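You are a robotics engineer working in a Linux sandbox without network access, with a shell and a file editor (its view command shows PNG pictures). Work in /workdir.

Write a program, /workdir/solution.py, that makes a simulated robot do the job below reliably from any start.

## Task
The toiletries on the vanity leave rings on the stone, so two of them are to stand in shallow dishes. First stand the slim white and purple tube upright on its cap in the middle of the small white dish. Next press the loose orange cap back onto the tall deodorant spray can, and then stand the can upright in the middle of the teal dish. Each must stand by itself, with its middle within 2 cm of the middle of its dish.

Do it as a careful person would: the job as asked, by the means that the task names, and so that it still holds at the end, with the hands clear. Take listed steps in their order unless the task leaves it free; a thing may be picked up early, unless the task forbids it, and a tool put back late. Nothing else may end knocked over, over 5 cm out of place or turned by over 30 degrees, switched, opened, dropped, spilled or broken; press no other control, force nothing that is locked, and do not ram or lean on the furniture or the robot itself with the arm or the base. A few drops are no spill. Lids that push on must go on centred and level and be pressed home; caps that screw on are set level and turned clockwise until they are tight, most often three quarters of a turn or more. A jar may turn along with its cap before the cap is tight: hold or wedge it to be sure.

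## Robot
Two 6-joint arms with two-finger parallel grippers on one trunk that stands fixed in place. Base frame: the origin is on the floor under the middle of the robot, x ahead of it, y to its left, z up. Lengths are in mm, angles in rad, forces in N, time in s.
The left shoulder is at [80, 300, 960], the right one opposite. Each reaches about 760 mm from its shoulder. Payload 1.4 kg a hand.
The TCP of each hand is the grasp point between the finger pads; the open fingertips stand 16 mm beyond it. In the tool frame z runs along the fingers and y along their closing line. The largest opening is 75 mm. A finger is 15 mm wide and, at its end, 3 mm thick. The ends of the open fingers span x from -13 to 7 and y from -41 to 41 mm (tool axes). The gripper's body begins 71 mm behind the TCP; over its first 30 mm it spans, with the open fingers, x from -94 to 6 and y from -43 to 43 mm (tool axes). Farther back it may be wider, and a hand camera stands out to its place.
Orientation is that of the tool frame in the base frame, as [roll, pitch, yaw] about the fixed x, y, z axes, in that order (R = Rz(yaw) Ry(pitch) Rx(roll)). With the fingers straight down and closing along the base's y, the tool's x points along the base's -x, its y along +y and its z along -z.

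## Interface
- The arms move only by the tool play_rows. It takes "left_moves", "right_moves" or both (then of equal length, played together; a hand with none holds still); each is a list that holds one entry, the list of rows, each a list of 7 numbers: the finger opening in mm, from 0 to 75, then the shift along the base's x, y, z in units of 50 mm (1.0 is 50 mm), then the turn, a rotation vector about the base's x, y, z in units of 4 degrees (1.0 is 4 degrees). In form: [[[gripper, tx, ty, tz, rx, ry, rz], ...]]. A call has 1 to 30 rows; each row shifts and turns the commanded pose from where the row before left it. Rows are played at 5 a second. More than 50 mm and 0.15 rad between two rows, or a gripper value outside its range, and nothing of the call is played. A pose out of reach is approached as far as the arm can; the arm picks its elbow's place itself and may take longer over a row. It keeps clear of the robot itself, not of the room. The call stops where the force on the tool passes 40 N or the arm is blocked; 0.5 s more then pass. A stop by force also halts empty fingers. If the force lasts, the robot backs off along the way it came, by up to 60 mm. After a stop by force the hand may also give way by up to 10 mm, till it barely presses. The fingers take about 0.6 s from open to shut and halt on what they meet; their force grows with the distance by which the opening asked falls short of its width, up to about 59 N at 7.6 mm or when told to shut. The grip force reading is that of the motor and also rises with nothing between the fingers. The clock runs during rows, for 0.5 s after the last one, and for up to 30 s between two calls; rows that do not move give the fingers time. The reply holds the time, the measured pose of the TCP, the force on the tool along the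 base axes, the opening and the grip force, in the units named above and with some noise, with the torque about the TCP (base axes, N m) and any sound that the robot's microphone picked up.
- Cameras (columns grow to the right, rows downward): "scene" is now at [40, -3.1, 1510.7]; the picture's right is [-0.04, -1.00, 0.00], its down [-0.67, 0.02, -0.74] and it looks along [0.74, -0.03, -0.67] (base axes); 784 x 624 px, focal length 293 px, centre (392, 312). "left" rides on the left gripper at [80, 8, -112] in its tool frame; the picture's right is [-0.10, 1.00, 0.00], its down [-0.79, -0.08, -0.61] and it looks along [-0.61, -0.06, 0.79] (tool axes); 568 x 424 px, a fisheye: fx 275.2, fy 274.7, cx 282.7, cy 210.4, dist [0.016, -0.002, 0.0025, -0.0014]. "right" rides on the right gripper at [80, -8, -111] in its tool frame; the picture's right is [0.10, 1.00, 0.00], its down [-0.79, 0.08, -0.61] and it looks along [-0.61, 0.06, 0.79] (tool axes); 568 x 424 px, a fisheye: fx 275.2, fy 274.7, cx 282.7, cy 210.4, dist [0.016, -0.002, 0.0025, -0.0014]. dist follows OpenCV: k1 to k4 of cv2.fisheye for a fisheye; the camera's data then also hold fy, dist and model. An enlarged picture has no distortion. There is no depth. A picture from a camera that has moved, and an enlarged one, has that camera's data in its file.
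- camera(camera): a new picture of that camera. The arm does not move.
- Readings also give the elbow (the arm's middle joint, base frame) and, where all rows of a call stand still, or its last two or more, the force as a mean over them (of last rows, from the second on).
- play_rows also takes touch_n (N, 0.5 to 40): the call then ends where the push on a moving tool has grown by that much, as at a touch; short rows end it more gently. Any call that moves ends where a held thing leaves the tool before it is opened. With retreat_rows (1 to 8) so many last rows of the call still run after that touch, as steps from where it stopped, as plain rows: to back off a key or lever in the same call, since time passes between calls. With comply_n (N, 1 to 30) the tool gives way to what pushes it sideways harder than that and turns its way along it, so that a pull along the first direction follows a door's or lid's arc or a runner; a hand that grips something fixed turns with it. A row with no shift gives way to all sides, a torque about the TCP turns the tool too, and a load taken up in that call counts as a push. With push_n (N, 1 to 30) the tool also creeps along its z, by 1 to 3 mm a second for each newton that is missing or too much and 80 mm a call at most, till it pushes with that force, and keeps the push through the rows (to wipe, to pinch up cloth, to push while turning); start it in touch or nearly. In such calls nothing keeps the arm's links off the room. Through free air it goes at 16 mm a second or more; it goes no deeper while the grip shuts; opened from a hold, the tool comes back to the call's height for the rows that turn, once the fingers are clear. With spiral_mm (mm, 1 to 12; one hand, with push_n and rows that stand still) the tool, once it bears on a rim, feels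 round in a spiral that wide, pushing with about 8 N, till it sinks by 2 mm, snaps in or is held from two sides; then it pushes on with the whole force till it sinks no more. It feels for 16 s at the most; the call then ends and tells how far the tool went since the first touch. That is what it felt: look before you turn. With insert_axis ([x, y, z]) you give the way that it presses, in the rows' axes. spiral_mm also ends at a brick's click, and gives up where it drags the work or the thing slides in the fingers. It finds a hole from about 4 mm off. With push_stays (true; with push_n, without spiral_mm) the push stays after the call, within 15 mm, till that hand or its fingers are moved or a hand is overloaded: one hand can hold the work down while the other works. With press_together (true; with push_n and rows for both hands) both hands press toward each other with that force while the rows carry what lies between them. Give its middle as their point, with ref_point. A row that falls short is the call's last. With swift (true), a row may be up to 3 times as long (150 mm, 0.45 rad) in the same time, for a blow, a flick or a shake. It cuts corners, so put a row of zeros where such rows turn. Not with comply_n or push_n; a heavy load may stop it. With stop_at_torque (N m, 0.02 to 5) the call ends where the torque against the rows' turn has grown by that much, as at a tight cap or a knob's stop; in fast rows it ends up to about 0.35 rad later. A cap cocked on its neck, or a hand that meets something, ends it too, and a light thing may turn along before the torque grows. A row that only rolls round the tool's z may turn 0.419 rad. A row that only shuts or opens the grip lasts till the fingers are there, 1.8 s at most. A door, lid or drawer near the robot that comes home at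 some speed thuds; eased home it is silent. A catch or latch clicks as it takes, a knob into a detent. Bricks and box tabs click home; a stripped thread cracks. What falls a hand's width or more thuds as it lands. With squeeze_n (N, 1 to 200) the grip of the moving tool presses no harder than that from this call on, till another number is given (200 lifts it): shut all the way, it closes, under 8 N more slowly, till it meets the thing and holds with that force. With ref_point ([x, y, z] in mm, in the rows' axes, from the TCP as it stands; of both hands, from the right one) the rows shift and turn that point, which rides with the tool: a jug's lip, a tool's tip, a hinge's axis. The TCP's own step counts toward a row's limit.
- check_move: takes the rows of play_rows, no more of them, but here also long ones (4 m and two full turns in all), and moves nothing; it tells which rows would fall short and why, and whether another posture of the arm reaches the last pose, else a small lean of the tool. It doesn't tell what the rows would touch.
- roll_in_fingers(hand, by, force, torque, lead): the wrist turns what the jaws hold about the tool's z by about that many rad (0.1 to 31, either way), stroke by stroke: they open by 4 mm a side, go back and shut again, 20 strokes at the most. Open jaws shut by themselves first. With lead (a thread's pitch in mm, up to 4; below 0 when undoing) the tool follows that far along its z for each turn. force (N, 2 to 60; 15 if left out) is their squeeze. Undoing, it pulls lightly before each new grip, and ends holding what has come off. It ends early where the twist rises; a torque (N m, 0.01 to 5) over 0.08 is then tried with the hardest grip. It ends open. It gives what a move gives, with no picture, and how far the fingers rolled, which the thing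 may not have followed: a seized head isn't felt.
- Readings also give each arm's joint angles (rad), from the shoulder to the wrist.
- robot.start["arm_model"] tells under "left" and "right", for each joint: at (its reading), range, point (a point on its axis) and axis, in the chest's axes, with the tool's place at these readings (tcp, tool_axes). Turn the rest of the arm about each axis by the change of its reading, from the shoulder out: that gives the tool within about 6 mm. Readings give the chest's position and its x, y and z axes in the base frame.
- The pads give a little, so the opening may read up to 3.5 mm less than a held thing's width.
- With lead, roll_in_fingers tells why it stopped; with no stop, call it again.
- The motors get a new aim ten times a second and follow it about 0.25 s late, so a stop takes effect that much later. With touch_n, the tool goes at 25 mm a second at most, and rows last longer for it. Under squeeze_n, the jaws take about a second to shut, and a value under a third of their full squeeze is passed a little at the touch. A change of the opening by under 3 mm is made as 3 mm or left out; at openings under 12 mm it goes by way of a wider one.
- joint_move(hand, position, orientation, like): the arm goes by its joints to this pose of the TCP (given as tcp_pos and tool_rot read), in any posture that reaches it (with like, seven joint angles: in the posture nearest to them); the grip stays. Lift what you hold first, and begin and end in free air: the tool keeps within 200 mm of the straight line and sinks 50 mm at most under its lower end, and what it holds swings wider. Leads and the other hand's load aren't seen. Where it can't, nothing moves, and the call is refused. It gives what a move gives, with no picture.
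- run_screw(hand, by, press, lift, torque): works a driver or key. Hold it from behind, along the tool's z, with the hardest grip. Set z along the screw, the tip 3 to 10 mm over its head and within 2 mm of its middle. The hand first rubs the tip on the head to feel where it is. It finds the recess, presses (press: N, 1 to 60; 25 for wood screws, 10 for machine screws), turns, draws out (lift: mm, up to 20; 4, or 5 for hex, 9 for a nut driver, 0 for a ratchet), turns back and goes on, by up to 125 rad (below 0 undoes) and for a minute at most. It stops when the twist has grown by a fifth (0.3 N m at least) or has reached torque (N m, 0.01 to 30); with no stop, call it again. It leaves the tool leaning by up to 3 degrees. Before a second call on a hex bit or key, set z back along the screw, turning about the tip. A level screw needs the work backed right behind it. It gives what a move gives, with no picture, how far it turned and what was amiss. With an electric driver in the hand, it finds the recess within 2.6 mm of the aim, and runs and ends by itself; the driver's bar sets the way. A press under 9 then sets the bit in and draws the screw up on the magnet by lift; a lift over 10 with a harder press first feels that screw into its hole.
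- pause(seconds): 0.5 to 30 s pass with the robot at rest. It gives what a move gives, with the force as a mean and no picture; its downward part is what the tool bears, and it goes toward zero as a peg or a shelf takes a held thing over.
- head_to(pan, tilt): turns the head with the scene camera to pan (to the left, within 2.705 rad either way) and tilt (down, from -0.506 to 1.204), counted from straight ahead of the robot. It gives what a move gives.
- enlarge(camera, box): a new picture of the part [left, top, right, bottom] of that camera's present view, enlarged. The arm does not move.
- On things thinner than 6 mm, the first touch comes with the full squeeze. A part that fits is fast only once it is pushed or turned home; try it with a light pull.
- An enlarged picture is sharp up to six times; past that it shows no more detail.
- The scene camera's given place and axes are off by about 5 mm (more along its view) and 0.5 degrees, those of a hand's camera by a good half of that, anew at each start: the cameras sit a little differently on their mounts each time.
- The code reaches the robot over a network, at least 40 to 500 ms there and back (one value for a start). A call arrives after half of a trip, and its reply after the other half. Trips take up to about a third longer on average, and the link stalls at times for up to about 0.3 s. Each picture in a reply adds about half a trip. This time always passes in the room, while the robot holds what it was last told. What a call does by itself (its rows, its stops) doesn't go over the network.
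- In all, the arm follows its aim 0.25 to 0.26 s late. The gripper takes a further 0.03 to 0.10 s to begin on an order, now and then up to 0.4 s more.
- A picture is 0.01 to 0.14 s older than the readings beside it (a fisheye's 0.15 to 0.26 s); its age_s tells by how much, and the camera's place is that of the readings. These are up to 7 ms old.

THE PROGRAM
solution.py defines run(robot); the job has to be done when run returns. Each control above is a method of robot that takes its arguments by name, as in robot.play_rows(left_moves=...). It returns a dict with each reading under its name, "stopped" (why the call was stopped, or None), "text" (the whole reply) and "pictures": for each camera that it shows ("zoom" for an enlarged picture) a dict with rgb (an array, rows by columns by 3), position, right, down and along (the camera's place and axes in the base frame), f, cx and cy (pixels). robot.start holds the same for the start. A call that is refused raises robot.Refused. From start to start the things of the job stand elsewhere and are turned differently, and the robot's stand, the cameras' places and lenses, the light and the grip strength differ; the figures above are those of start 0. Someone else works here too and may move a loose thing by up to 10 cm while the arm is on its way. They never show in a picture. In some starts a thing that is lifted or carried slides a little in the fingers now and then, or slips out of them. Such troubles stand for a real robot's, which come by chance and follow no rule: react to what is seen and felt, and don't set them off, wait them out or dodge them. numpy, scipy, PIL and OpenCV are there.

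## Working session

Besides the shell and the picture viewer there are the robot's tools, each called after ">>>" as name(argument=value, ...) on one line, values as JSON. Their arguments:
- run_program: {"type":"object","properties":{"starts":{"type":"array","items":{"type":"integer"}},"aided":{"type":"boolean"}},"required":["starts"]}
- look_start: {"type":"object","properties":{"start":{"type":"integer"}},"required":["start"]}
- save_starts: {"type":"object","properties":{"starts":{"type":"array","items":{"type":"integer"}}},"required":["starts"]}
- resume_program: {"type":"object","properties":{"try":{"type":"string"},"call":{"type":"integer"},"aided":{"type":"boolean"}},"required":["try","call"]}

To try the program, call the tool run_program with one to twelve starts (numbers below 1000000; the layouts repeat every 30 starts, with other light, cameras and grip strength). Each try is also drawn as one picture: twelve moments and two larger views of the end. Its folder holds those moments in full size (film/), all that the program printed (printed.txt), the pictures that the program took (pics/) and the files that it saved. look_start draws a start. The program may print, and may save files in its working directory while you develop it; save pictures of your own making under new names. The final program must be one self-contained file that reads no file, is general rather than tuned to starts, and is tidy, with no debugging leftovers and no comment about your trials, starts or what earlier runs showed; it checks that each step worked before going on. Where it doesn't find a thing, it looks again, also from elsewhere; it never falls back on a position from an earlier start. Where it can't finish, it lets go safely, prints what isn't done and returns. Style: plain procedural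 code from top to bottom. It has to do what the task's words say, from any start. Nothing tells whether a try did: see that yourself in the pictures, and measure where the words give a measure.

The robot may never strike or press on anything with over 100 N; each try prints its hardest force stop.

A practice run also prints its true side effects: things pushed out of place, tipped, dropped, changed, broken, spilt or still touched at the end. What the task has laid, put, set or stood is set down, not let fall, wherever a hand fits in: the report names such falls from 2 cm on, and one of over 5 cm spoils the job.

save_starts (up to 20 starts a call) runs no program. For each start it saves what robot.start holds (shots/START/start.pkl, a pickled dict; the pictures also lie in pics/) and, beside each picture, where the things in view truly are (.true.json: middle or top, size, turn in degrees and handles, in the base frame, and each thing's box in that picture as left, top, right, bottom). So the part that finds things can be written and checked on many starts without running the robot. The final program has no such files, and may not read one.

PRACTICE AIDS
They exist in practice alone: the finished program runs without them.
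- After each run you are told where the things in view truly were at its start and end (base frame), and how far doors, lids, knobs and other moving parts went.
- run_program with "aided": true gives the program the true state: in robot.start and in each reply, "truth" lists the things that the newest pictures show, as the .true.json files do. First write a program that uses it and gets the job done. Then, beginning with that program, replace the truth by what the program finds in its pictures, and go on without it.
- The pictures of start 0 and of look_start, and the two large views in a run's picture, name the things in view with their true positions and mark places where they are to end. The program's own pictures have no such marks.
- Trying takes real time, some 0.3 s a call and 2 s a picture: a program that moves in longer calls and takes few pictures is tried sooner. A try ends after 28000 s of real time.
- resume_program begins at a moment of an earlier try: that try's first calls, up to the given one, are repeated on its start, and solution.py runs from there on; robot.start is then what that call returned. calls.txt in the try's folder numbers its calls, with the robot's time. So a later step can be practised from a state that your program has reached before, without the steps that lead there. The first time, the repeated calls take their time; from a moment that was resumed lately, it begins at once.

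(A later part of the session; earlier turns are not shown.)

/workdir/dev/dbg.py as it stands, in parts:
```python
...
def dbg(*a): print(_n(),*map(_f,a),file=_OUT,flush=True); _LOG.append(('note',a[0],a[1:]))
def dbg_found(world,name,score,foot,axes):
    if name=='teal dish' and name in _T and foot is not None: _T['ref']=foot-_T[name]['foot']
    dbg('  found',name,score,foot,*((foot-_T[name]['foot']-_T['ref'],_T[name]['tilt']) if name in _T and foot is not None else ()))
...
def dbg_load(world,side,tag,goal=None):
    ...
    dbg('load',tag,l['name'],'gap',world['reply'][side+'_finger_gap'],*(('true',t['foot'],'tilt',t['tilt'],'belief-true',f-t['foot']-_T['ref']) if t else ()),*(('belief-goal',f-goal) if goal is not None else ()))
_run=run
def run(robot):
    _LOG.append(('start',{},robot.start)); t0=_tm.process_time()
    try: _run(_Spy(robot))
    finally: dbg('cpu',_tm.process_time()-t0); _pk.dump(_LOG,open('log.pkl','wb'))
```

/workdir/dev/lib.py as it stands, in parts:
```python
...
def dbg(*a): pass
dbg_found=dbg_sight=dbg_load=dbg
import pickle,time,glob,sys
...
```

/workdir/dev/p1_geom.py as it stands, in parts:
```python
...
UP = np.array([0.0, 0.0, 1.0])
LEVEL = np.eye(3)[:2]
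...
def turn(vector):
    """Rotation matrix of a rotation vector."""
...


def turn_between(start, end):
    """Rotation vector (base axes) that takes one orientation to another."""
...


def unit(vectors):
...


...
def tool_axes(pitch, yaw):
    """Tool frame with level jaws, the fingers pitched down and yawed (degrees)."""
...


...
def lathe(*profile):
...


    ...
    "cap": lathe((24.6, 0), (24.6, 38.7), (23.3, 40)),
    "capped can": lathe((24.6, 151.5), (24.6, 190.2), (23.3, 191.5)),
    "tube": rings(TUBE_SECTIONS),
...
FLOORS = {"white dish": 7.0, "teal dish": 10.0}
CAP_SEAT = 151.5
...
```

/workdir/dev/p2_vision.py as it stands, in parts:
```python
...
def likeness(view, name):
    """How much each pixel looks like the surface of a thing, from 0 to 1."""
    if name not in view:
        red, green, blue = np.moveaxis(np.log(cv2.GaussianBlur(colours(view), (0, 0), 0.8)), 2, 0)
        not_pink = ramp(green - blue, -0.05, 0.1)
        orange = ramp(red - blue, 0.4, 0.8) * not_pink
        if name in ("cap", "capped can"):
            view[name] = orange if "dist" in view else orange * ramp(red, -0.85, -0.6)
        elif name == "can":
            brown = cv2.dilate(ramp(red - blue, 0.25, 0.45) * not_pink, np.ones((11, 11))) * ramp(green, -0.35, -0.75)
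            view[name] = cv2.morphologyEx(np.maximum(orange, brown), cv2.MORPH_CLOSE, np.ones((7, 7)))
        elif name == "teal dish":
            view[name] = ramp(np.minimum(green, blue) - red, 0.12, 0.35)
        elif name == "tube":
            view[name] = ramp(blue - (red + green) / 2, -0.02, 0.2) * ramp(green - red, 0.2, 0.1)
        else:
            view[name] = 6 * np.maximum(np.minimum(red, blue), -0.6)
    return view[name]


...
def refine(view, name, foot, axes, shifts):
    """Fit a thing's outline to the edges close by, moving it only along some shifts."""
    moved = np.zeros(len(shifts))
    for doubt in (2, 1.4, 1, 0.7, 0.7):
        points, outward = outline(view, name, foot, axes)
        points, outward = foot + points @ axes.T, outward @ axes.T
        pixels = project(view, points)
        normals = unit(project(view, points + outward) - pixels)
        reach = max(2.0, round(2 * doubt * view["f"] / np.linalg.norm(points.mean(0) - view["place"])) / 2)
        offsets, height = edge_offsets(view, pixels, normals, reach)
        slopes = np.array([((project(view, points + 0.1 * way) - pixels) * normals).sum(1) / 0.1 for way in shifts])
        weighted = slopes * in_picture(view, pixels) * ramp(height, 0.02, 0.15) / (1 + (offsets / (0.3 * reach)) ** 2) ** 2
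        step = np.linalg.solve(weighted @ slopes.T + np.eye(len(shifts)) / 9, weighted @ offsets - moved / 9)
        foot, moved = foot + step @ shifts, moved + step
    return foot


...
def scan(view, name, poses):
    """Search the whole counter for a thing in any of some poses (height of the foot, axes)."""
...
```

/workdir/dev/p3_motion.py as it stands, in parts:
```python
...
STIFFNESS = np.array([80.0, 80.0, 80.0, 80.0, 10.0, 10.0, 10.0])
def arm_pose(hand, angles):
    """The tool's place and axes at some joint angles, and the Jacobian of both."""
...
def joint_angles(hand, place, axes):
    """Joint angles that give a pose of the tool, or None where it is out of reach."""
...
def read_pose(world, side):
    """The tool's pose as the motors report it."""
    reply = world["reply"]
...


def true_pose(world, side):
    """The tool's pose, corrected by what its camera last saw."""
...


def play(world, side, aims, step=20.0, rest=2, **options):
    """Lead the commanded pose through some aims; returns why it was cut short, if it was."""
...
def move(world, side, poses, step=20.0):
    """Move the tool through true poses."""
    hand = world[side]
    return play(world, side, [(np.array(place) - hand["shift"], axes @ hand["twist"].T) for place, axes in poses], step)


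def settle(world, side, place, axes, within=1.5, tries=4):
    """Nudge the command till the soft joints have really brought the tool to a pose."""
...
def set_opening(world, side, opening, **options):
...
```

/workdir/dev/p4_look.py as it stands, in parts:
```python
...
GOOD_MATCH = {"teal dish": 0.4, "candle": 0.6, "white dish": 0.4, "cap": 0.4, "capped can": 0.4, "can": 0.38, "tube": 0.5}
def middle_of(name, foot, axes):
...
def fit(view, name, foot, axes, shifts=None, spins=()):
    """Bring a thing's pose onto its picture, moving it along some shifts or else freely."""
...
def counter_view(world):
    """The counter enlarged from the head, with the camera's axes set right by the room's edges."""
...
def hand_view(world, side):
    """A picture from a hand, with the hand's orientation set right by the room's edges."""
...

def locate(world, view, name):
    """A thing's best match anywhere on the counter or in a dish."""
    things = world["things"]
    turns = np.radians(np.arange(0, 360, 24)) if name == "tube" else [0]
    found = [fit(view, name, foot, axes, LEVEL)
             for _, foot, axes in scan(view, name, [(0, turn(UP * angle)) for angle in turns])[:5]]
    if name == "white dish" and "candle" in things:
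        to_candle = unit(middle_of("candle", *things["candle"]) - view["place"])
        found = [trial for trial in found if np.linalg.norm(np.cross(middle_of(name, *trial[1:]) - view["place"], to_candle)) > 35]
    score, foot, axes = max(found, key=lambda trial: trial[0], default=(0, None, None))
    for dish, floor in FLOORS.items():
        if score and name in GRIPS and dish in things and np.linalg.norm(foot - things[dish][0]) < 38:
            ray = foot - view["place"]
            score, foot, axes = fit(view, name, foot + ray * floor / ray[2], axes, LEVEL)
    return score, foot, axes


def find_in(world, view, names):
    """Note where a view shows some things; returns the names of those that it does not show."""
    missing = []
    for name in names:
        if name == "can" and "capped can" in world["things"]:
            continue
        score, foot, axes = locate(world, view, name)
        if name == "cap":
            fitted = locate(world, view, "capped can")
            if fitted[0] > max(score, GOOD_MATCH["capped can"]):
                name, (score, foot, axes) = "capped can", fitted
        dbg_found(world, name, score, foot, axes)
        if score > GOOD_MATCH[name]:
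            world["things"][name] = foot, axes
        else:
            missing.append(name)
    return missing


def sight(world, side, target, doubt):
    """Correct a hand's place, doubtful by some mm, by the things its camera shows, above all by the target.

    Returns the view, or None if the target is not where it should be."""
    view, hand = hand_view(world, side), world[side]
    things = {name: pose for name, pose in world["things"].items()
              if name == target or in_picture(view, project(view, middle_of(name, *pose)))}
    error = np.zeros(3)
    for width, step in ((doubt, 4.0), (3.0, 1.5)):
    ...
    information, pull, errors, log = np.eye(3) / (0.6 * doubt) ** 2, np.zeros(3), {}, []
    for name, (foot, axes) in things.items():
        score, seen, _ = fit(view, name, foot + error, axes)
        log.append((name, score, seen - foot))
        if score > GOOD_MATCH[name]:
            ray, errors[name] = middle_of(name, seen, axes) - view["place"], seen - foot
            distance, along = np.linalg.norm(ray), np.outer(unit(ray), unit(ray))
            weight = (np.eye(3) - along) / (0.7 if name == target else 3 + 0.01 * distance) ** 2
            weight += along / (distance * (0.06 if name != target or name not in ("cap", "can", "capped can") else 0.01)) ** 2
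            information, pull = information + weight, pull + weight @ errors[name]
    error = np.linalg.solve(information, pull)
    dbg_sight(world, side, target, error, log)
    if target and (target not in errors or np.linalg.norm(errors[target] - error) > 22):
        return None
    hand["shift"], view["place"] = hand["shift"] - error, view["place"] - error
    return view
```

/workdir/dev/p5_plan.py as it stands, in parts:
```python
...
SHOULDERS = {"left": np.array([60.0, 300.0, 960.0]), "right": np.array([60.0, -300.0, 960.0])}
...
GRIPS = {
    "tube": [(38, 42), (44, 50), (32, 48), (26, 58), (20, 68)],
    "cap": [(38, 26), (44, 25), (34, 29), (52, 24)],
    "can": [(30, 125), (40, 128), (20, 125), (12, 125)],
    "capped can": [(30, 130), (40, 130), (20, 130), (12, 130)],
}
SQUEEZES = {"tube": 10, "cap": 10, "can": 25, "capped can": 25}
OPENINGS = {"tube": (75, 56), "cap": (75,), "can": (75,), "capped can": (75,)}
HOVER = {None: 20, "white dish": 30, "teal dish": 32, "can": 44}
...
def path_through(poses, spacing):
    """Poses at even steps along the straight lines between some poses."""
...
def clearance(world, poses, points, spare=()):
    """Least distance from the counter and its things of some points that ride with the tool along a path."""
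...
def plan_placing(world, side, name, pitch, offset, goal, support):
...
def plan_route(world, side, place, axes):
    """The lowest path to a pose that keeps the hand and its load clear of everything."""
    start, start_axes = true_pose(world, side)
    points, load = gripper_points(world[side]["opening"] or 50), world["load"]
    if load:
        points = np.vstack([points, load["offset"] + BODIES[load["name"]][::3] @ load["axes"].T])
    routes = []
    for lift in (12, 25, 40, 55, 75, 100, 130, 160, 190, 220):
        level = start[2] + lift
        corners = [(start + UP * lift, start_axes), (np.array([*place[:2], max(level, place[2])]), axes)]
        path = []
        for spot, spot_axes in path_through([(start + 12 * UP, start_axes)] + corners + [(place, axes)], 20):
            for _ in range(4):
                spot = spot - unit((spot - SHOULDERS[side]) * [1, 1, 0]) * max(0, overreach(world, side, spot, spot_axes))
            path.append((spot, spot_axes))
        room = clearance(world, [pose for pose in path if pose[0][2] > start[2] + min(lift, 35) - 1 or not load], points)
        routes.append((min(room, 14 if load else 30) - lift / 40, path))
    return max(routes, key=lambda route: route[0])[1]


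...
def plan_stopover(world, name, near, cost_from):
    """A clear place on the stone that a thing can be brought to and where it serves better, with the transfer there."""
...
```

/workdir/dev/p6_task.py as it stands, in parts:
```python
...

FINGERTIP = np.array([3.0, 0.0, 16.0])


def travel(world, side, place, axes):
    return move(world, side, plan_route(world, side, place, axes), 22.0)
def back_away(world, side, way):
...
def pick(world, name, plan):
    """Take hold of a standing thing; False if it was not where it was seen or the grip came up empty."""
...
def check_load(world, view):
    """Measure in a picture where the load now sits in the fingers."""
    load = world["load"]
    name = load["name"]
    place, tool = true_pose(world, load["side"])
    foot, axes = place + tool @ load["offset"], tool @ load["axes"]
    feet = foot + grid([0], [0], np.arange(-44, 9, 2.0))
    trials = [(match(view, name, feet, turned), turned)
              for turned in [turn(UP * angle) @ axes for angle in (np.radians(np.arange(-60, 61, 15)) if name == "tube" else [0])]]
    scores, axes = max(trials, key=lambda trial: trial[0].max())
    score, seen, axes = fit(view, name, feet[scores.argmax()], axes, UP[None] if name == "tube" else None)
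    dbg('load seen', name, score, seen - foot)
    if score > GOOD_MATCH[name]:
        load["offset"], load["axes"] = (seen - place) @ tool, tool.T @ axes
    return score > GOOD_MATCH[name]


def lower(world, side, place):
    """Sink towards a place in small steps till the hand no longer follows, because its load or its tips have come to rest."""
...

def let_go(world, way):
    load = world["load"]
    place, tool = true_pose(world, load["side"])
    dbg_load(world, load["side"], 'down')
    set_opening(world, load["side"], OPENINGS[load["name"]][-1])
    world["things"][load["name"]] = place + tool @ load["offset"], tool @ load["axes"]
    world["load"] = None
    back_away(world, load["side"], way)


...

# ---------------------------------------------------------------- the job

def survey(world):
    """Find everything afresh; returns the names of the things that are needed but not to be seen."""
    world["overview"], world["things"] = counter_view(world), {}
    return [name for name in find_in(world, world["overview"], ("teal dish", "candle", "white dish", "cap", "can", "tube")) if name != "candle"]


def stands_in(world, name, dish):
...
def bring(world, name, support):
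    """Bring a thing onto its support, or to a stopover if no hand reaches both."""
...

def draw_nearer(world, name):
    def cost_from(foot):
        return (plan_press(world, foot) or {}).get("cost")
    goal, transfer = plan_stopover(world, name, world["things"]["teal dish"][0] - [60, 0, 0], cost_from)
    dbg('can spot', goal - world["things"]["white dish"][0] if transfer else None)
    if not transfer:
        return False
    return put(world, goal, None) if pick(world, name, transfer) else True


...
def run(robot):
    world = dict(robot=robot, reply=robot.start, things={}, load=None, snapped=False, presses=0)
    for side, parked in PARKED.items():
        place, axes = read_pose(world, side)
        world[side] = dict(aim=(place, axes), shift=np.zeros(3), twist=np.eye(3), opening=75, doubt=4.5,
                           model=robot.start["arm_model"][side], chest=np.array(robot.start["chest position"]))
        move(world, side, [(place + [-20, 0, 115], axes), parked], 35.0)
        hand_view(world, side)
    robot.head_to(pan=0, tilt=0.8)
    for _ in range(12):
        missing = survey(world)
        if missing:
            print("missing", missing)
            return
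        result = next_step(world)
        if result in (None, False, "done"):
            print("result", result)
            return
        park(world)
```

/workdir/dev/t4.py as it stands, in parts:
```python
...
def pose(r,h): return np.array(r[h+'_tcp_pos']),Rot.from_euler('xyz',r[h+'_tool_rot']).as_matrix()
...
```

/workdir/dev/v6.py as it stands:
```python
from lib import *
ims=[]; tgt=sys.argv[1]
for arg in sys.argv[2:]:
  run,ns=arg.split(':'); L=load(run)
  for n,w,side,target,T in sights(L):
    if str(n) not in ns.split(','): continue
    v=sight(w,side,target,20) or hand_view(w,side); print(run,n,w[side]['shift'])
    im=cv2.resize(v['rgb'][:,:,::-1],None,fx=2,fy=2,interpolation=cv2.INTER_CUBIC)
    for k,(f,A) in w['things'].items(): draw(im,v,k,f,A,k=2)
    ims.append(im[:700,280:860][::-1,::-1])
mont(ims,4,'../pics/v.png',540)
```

```bash
cd /workdir/dev; grep "found white" ../runs/015_start3/detail.txt; python - <<'E'
s=open('p1_geom.py').read()
s=s.replace('"capped can": lathe((24.6, 151.5), (24.6, 190.2), (23.3, 191.5)),','"capped can": lathe((24.9, 4.3), (24.7, 189.7), (23.3, 191)),')
open('p1_geom.py','w').write(s)
s=open('p2_vision.py').read()
s=s.replace('if name in ("cap", "capped can"):\n            view','if name == "cap":\n            view').replace('elif name == "can":\n            brown','elif name in ("can", "capped can"):\n            brown')
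s=s.replace('for doubt in (2, 1.4, 1, 0.7, 0.7):','for doubt in (3, 3, 2, 1.4, 1, 0.7, 0.7):')
open('p2_vision.py','w').write(s)
s=open('p4_look.py').read()
a=s.index('def locate('); b=s.index('def sight(')
s=s[:a]+'''def locate(world, view, name, height=0.0):
    """A thing's best match anywhere on the counter or in a dish, or at some height above these."""
    things = world["things"]
    turns = np.radians(np.arange(0, 360, 24)) if name == "tube" else [0]
    found = [fit(view, name, foot, axes, LEVEL)
             for _, foot, axes in scan(view, name, [(height, turn(UP * angle)) for angle in turns])[:5]]
    if name == "white dish" and "candle" in things:
        to_candle = unit(middle_of("candle", *things["candle"]) - view["place"])
        found = [trial for trial in found if np.linalg.norm(np.cross(middle_of(name, *trial[1:]) - view["place"], to_candle)) > 35]
    if name in FLOORS and name in world["earlier"]:
        score, foot, axes = fit(view, name, *world["earlier"][name], LEVEL)
        found.append((score + 0.15 * (np.linalg.norm(foot - world["earlier"][name][0]) < 5), foot, axes))
    score, foot, axes = max(found, key=lambda trial: trial[0], default=(0, None, None))
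    for dish, floor in FLOORS.items():
        if score and name in GRIPS and dish in things and np.linalg.norm((foot - things[dish][0])[:2]) < 40:
            ray = foot - view["place"]
            score, foot, axes = fit(view, name, foot + ray * floor / ray[2], axes, LEVEL)
    return score, foot, axes


def find_in(world, view, names):
    """Note where a view shows some things; returns the names of those that it does not show."""
    missing = []
    for name in names:
        if name == "can" and "capped can" in world["things"]:
            continue
        score, foot, axes = locate(world, view, name)
        if name == "cap":
            raised = locate(world, view, name, CAP_SEAT)
            if raised[0] > max(score, GOOD_MATCH[name]):
                name, score, foot, axes = "capped can", raised[0], raised[1] - CAP_SEAT * UP, raised[2]
        dbg_found(world, name, score, foot, axes)
        if score > GOOD_MATCH[name]:
            world["things"][name] = foot, axes
        else:
            missing.append(name)
    return missing


'''+s[b:]
s=s.replace('(0.06 if name != target or name not in ("cap", "can", "capped can") else 0.01)','(0.015 if name == target and name in ("cap", "can") else 0.06)')
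open('p4_look.py','w').write(s)

s=open('p3_motion.py').read()
s=s.replace('''    """Move the tool through true poses."""
    hand = world[side]
    return play(world, side, [(np.array(place) - hand["shift"], axes @ hand["twist"].T) for place, axes in poses], step)''',
'''    """Move the tool through true poses, aiming as much higher as the arm now sags."""
    hand = world[side]
    sag = np.clip(hand["aim"][0][2] - read_pose(world, side)[0][2], 0, 25) * UP
    return play(world, side, [(place + sag - hand["shift"], axes @ hand["twist"].T) for place, axes in poses], step)''')
open('p3_motion.py','w').write(s)

s=open('p5_plan.py').read()
s=s.replace('for lift in (12, 25, 40, 55, 75, 100, 130, 160, 190, 220):','for lift in (0, 12, 25, 40, 55, 75, 100, 130, 160, 190, 220):')
s=s.replace('path_through([(start + 12 * UP, start_axes)] + corners + [(place, axes)], 20):','path_through([(start, start_axes)] + corners + [(place, axes)], 20)[1:]:')
s=s.replace('''        room = clearance(world, [pose for pose in path if pose[0][2] > start[2] + min(lift, 35) - 1 or not load], points)
        routes.append((min(room, 14 if load else 30) - lift / 40, path))''','''        room = clearance(world, [pose for pose in path if pose[0][2] > start[2] + min(lift, 35) - 1], points)
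        routes.append((min(room, 18 if load else 30) - lift / 40, path))''')
open('p5_plan.py','w').write(s)

s=open('p6_task.py').read()
s=s.replace('FINGERTIP = np.array([3.0, 0.0, 16.0])\n\n\n','')
a=s.index('def let_go('); b=s.index('# ---------------------------------------------------------------- the job')
s=s[:a]+'''def press_home(world, side):
    """Lean on the held cap a little more each step till it snaps, keeping it level and over the can all the while."""
    hand = world[side]
    set_opening(world, side, 0, squeeze_n=PRESS_SQUEEZE)
    (place, axes), aims = read_pose(world, side), [hand["aim"]]
    load = np.concatenate([-UP, np.cross(axes @ world["load"]["offset"], -UP)]) / 1000
    bias = joint_angles(hand, *hand["aim"]) - joint_angles(hand, place, axes)
    for force in np.arange(2.5, 36, 2.5):
        now, now_axes = read_pose(world, side)
        wanted = joint_angles(hand, np.array([*place[:2], now[2]]), axes)
        bias += 0.5 * (wanted - joint_angles(hand, now, now_axes))
        lean = arm_pose(hand, wanted)[2].T @ load * force / STIFFNESS
        dbg_press(world, side, force, now - place, turn_between(axes, now_axes))
        if world["snapped"] or np.abs(lean + bias).max() > 0.44 or np.linalg.norm((now - place) * [1, 1, 0.4]) > 12:
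            break
        aims.append(arm_pose(hand, wanted + bias + lean)[:2])
        if play(world, side, aims[-1:], 15.0):
            break
    dbg('pressed', force, world['snapped'], world['reply'].get(side + '_mean force'), read_pose(world, side)[0] - place)
    if hand["aim"] is aims[-1]:
        play(world, side, aims[-2::-1], 15.0)


def let_go(world, way):
    """Ease the fingers open and draw the hand away."""
    load, side = world["load"], world["load"]["side"]
    place, tool = true_pose(world, side)
    dbg_load(world, side, 'down')
    gap = world["reply"][side + "_finger_gap"]
    openings = np.minimum(gap + np.array([0, 0, 4, 4, 8, 8, 15, 25, 50, 50, 50]), OPENINGS[load["name"]][-1])
    world[side]["opening"] = openings[-1]
    world["reply"] = world["robot"].play_rows(**{side + "_moves": [[[float(gap), 0, 0, 0, 0, 0, 0] for gap in openings]]})
    world["things"][load["name"]] = place + tool @ load["offset"], tool @ load["axes"]
    dbg_load(world, side, 'let go')
    world["load"] = None
    back_away(world, side, way)


def put(world, foot, support):
    """Carry the load to a place on the counter, or on a support, and set it down there."""
    load = world["load"]
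    side, rise = load["side"], HOVER[support] * UP
    plan = plan_placing(world, side, load["name"], load["pitch"], load["offset"], foot, support)
    dbg('put', support, side, plan)
    tool = plan["axes"]
    stopped = play(world, side, [(world[side]["aim"][0] + 26 * UP, world[side]["aim"][1])], 9.0)
    dbg_load(world, side, 'lifted')
    stopped = stopped or travel(world, side, plan["place"] + rise, tool)
    dbg_load(world, side, 'carried ' + str(stopped))
    if stopped:
        hand_view(world, side)
        counter_view(world)
        dbg_load(world, side, 'after stop')
        return None
    view = sight(world, side, support, 20 if support else 8)
    if not view:
        score, seen, _ = locate(world, counter_view(world), support)
        dbg('from head', score, seen - world["things"][support][0])
        view = sight(world, side, None, 12)
    check_load(world, view)
    place = foot - tool @ load["offset"]
    settle(world, side, place + rise, tool, 1.5)
    dbg_load(world, side, 'above', foot)
    play(world, side, [(world[side]["aim"][0] - rise + 8 * UP, world[side]["aim"][1])], 6.0)
    lower(world, side, place)
    dbg('contact', true_pose(world, side)[0] - place)
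    if support == "can":
        press_home(world, side)
    let_go(world, plan["way"])
    return True


'''+s[b:]
s=s.replace('''    score, seen, axes = fit(view, name, feet[scores.argmax()], axes, UP[None] if name == "tube" else None)''','''    score, seen, axes = fit(view, name, feet[scores.argmax()], axes, {"tube": UP[None], "capped can": LEVEL}.get(name))''')
s=s.replace('np.arange(-44, 9, 2.0))','np.arange(-44, 9, 2.0) if name != "capped can" else [0])')
s=s.replace('''    world["overview"], world["things"] = counter_view(world), {}''','''    world["earlier"].update(world["things"])
    world["overview"], world["things"] = counter_view(world), {}''').replace('things={}, load=None','things={}, earlier={}, load=None')
a=s.index('def draw_nearer('); b=s.index('def run(')
s=s[:a]+'''def draw_can_nearer(world):
    """Stand the can where a hand reaches well over it."""
    def cost_from(foot):
        pitch, height = GRIPS["cap"][0]
        plans = [plan_placing(world, side, "cap", pitch, -height * UP @ tool_axes(pitch, 0), foot + CAP_SEAT * UP, "can")
                 for side in SHOULDERS]
        return min((plan["cost"] for plan in plans if plan), default=None)
    goal, transfer = plan_stopover(world, "can", world["things"]["teal dish"][0] - [60, 0, 0], cost_from)
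    dbg('can spot', goal - world["things"]["white dish"][0] if transfer else None)
    if not transfer:
        return False
    return put(world, goal, None) if pick(world, "can", transfer) else True


def next_step(world):
    things = world["things"]
    if not stands_in(world, "tube", "white dish"):
        return bring(world, "tube", "white dish")
    if "capped can" not in things:
        world["snapped"] = False
        done = bring(world, "cap", "can")
        return draw_can_nearer(world) if done is False else done
    if not world["snapped"]:
        return False
    if not stands_in(world, "capped can", "teal dish"):
        return bring(world, "capped can", "teal dish")
    return "done"


'''+s[b:]
open('p6_task.py','w').write(s)
s=open('p5_plan.py').read()
s=s.replace('OPENINGS = {','PRESS_SQUEEZE = 25\nOPENINGS = {')
open('p5_plan.py','w').write(s)
s=open('dbg.py').read()
s=s.replace("_run=run","""def dbg_press(world,side,force,d,spin):
    if 'cap' in _T: dbg('  lean',force,d,np.degrees(spin),'cap',_T['cap']['centre'],_T['cap']['tilt'],'can',_T['can']['centre'][:2],_T['can']['tilt'],'gap',world['reply'][side+'_finger_gap'],world['reply'].get(side+'_mean force'))
_run=run""")
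open('dbg.py','w').write(s)
E
sed -i 's/dbg_found=dbg_sight=dbg_load=dbg/dbg_found=dbg_sight=dbg_load=dbg_press=dbg/' lib.py
python v6.py x 015_start1:122,125,127 015_start0:268,271,273 015_start2:203,206; ./mk.sh p[1-6]_*.py dbg.py
```

```text
7   found white dish 0.85 [526.7  26.9 895. ] [-0.9  2.9  0. ] 0
36   found white dish 0.45 [525.7  26.8 895. ] [-1.1  2.7  0. ] 0
64   found white dish 0.44 [525.8  27.1 895. ] [-1.   2.7  0. ] 0
93   found white dish 0.40 [525.4  27.2 895. ] [-1.2  2.6  0. ] 0
015_start1 122 [-9.4 -1.7 -3.8]
015_start1 125 [-9.6 -2.4 -4.6]
015_start1 127 [-10.3  -2.7   2.6]
015_start0 268 [ 2.6 -7.5 -1.6]
015_start2 203 [10.2 -2.9 -5.2]
```

>>> run_program(starts=[5,1,7,25], aided=true)

```text
start 5: the program ran to its end; ended at 250 s after 137 calls; force stops 0; side effects: none; picture: runs/016_start5/film.png
truly, at the start (base frame, mm): night serum middle [567.0, 80.0, 950.0], turned 133.0 degrees; shell dish middle [470.0, 20.0, 906.0], turned 0.0 degrees; deodorant spray middle [453.0, -217.0, 986.0], turned 46.0 degrees; ring dish middle [480.0, -110.0, 908.0], turned 0.0 degrees; deodorant cap middle [550.0, 210.0, 914.0], turned 0.0 degrees; top vanity drawer middle [593.0, -9.0, 765.0], slid to 0.0 (shut 0.0, open 390.0); jar candle middle [660.0, 48.0, 932.0], turned 0.0 degrees
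truly, at the end (base frame, mm): night serum middle [471.0, 19.0, 957.0], turned 129.0 degrees; shell dish middle [470.0, 20.0, 906.0], turned 0.0 degrees; deodorant spray middle [480.0, -105.0, 993.0], turned 59.0 degrees; ring dish middle [480.0, -110.0, 908.0], turned 0.0 degrees; deodorant cap middle [480.0, -105.0, 1072.0], turned -31.0 degrees
truly, parts that move: top vanity drawer slides from 0 (shut) to 390 (open) mm: 0 at the start, 0 to 0 on the way, 0 at the end; hand soap pump slides from 0 (shut) to 14 (open) mm: -0 at the start, -0 to -0 on the way, -0 at the end; rose hand wash pump slides from 0 (shut) to 14 (open) mm: -0 at the start, -0 to -0 on the way, -0 at the end; left sink cold tap turns from 0 (shut) to 80 (open) degrees: 0 at the start, 0 to 0 on the way, 0 at the end; middle vanity drawer slides from 0 (shut) to 390 (open) mm: 0 at the start, 0 to 0 on the way, 0 at the end
result done

start 1: the program ran to its end; ended at 252 s after 143 calls; force stops 0; side effects: none; picture: runs/016_start1/film.png
truly, at the start (base frame, mm): night serum middle [523.0, 114.0, 950.0], turned 9.0 degrees; shell dish middle [470.0, 20.0, 906.0], turned 0.0 degrees; deodorant spray middle [582.0, -192.0, 986.0], turned -114.0 degrees; ring dish middle [480.0, -110.0, 908.0], turned 0.0 degrees; deodorant cap middle [550.0, 210.0, 914.0], turned 0.0 degrees; top vanity drawer middle [593.0, -9.0, 765.0], slid to 0.0 (shut 0.0, open 390.0); jar candle middle [660.0, 48.0, 932.0], turned 0.0 degrees
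truly, at the end (base frame, mm): night serum middle [475.0, 18.0, 957.0], turned -10.0 degrees; shell dish middle [470.0, 20.0, 906.0], turned 0.0 degrees; deodorant spray middle [484.0, -109.0, 993.0], turned -102.0 degrees; ring dish middle [480.0, -110.0, 908.0], turned 0.0 degrees; deodorant cap middle [484.0, -109.0, 1072.0], turned -6.0 degrees
truly, parts that move: top vanity drawer slides from 0 (shut) to 390 (open) mm: 0 at the start, 0 to 0 on the way, 0 at the end; hand soap pump slides from 0 (shut) to 14 (open) mm: -0 at the start, -0 to -0 on the way, -0 at the end; rose hand wash pump slides from 0 (shut) to 14 (open) mm: -0 at the start, -0 to -0 on the way, -0 at the end; middle vanity drawer slides from 0 (shut) to 390 (open) mm: 0 at the start, 0 to 0 on the way, 0 at the end; left sink cold tap turns from 0 (shut) to 80 (open) degrees: 0 at the start, 0 to 0 on the way, 0 at the end; right sink hot tap turns from 0 (shut) to 80 (open) degrees: 0 at the start, 0 to 0 on the way, 0 at the end
result done

start 7: the program ran to its end; ended at 183 s after 107 calls; force stops 0; side effects: none; picture: runs/016_start7/film.png
truly, at the start (base frame, mm): night serum middle [417.0, 82.0, 950.0], turned 61.0 degrees; shell dish middle [470.0, -30.0, 906.0], turned 0.0 degrees; deodorant spray middle [482.0, -270.0, 986.0], turned -43.0 degrees; ring dish middle [480.0, -160.0, 908.0], turned 0.0 degrees; deodorant cap middle [550.0, 160.0, 914.0], turned 0.0 degrees; top vanity drawer middle [593.0, -59.0, 765.0], slid to 0.0 (shut 0.0, open 390.0)
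truly, at the end (base frame, mm): night serum middle [470.0, -31.0, 957.0], turned 54.0 degrees; shell dish middle [470.0, -30.0, 906.0], turned 0.0 degrees; deodorant spray middle [483.0, -159.0, 993.0], turned -30.0 degrees; ring dish middle [480.0, -160.0, 908.0], turned 0.0 degrees; deodorant cap middle [483.0, -159.0, 1072.0], turned -30.0 degrees
truly, parts that move: top vanity drawer slides from 0 (shut) to 390 (open) mm: 0 at the start, 0 to 0 on the way, 0 at the end; hand soap pump slides from 0 (shut) to 14 (open) mm: -0 at the start, -0 to -0 on the way, -0 at the end; dental tape lid turns from 0 (shut) to 120 (open) degrees: -0 at the start, -0 to -0 on the way, -0 at the end; rose hand wash pump slides from 0 (shut) to 14 (open) mm: -0 at the start, -0 to -0 on the way, -0 at the end; middle vanity drawer slides from 0 (shut) to 390 (open) mm: 0 at the start, 0 to 0 on the way, 0 at the end; left sink cold tap turns from 0 (shut) to 80 (open) degrees: 0 at the start, 0 to 0 on the way, 0 at the end; right sink hot tap turns from 0 (shut) to 80 (open) degrees: 0 at the start, 0 to 0 on the way, 0 at the end
result done

start 25: the program ran to its end; ended at 46 s after 24 calls; force stops 0; side effects: none; picture: runs/016_start25/film.png
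truly, at the start (base frame, mm): night serum middle [417.0, 167.0, 950.0], turned -66.0 degrees; shell dish middle [420.0, 20.0, 906.0], turned 0.0 degrees; deodorant spray middle [596.0, -182.0, 986.0], turned -67.0 degrees; ring dish middle [430.0, -110.0, 908.0], turned 0.0 degrees; deodorant cap middle [500.0, 210.0, 914.0], turned 0.0 degrees; top vanity drawer middle [543.0, -9.0, 765.0], slid to 0.0 (shut 0.0, open 390.0); jar candle middle [610.0, 48.0, 932.0], turned 0.0 degrees; hand soap middle [712.0, 255.0, 971.0], turned -50.0 degrees; hand soap pump middle [706.0, 250.0, 1074.0], slid to -0.0 (shut 0.0, open 14.0)
truly, at the end (base frame, mm): night serum middle [413.0, 89.0, 950.0], turned -66.0 degrees; shell dish middle [420.0, 20.0, 906.0], turned 0.0 degrees; deodorant spray middle [596.0, -182.0, 986.0], turned -67.0 degrees; ring dish middle [430.0, -110.0, 908.0], turned 0.0 degrees; jar candle middle [610.0, 48.0, 932.0], turned 0.0 degrees; deodorant cap middle [500.0, 210.0, 914.0], turned 0.0 degrees; top vanity drawer middle [543.0, -9.0, 765.0], slid to 0.0 (shut 0.0, open 390.0); rose hand wash middle [740.0, -175.0, 971.0], turned -60.0 degrees; hand soap pump middle [706.0, 250.0, 1074.0], slid to -0.0 (shut 0.0, open 14.0); rose hand wash pump middle [734.0, -179.0, 1074.0], slid to -0.0 (shut 0.0, open 14.0); hand soap middle [712.0, 255.0, 971.0], turned -50.0 degrees; powder brush middle [821.0, -51.0, 984.0], turned -111.0 degrees; brush cup middle [836.0, -58.0, 945.0], turned 0.0 degrees; blue emery board middle [828.0, -121.0, 975.0], turned -101.0 degrees; purple emery board middle [829.0, -139.0, 975.0], turned -79.0 degrees; glass tumbler middle [838.0, -130.0, 950.0], turned 0.0 degrees
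truly, parts that move: top vanity drawer slides from 0 (shut) to 390 (open) mm: 0 at the start, 0 to 0 on the way, 0 at the end; hand soap pump slides from 0 (shut) to 14 (open) mm: -0 at the start, -0 to -0 on the way, -0 at the end; rose hand wash pump slides from 0 (shut) to 14 (open) mm: -0 at the start, -0 to -0 on the way, -0 at the end
result None
```

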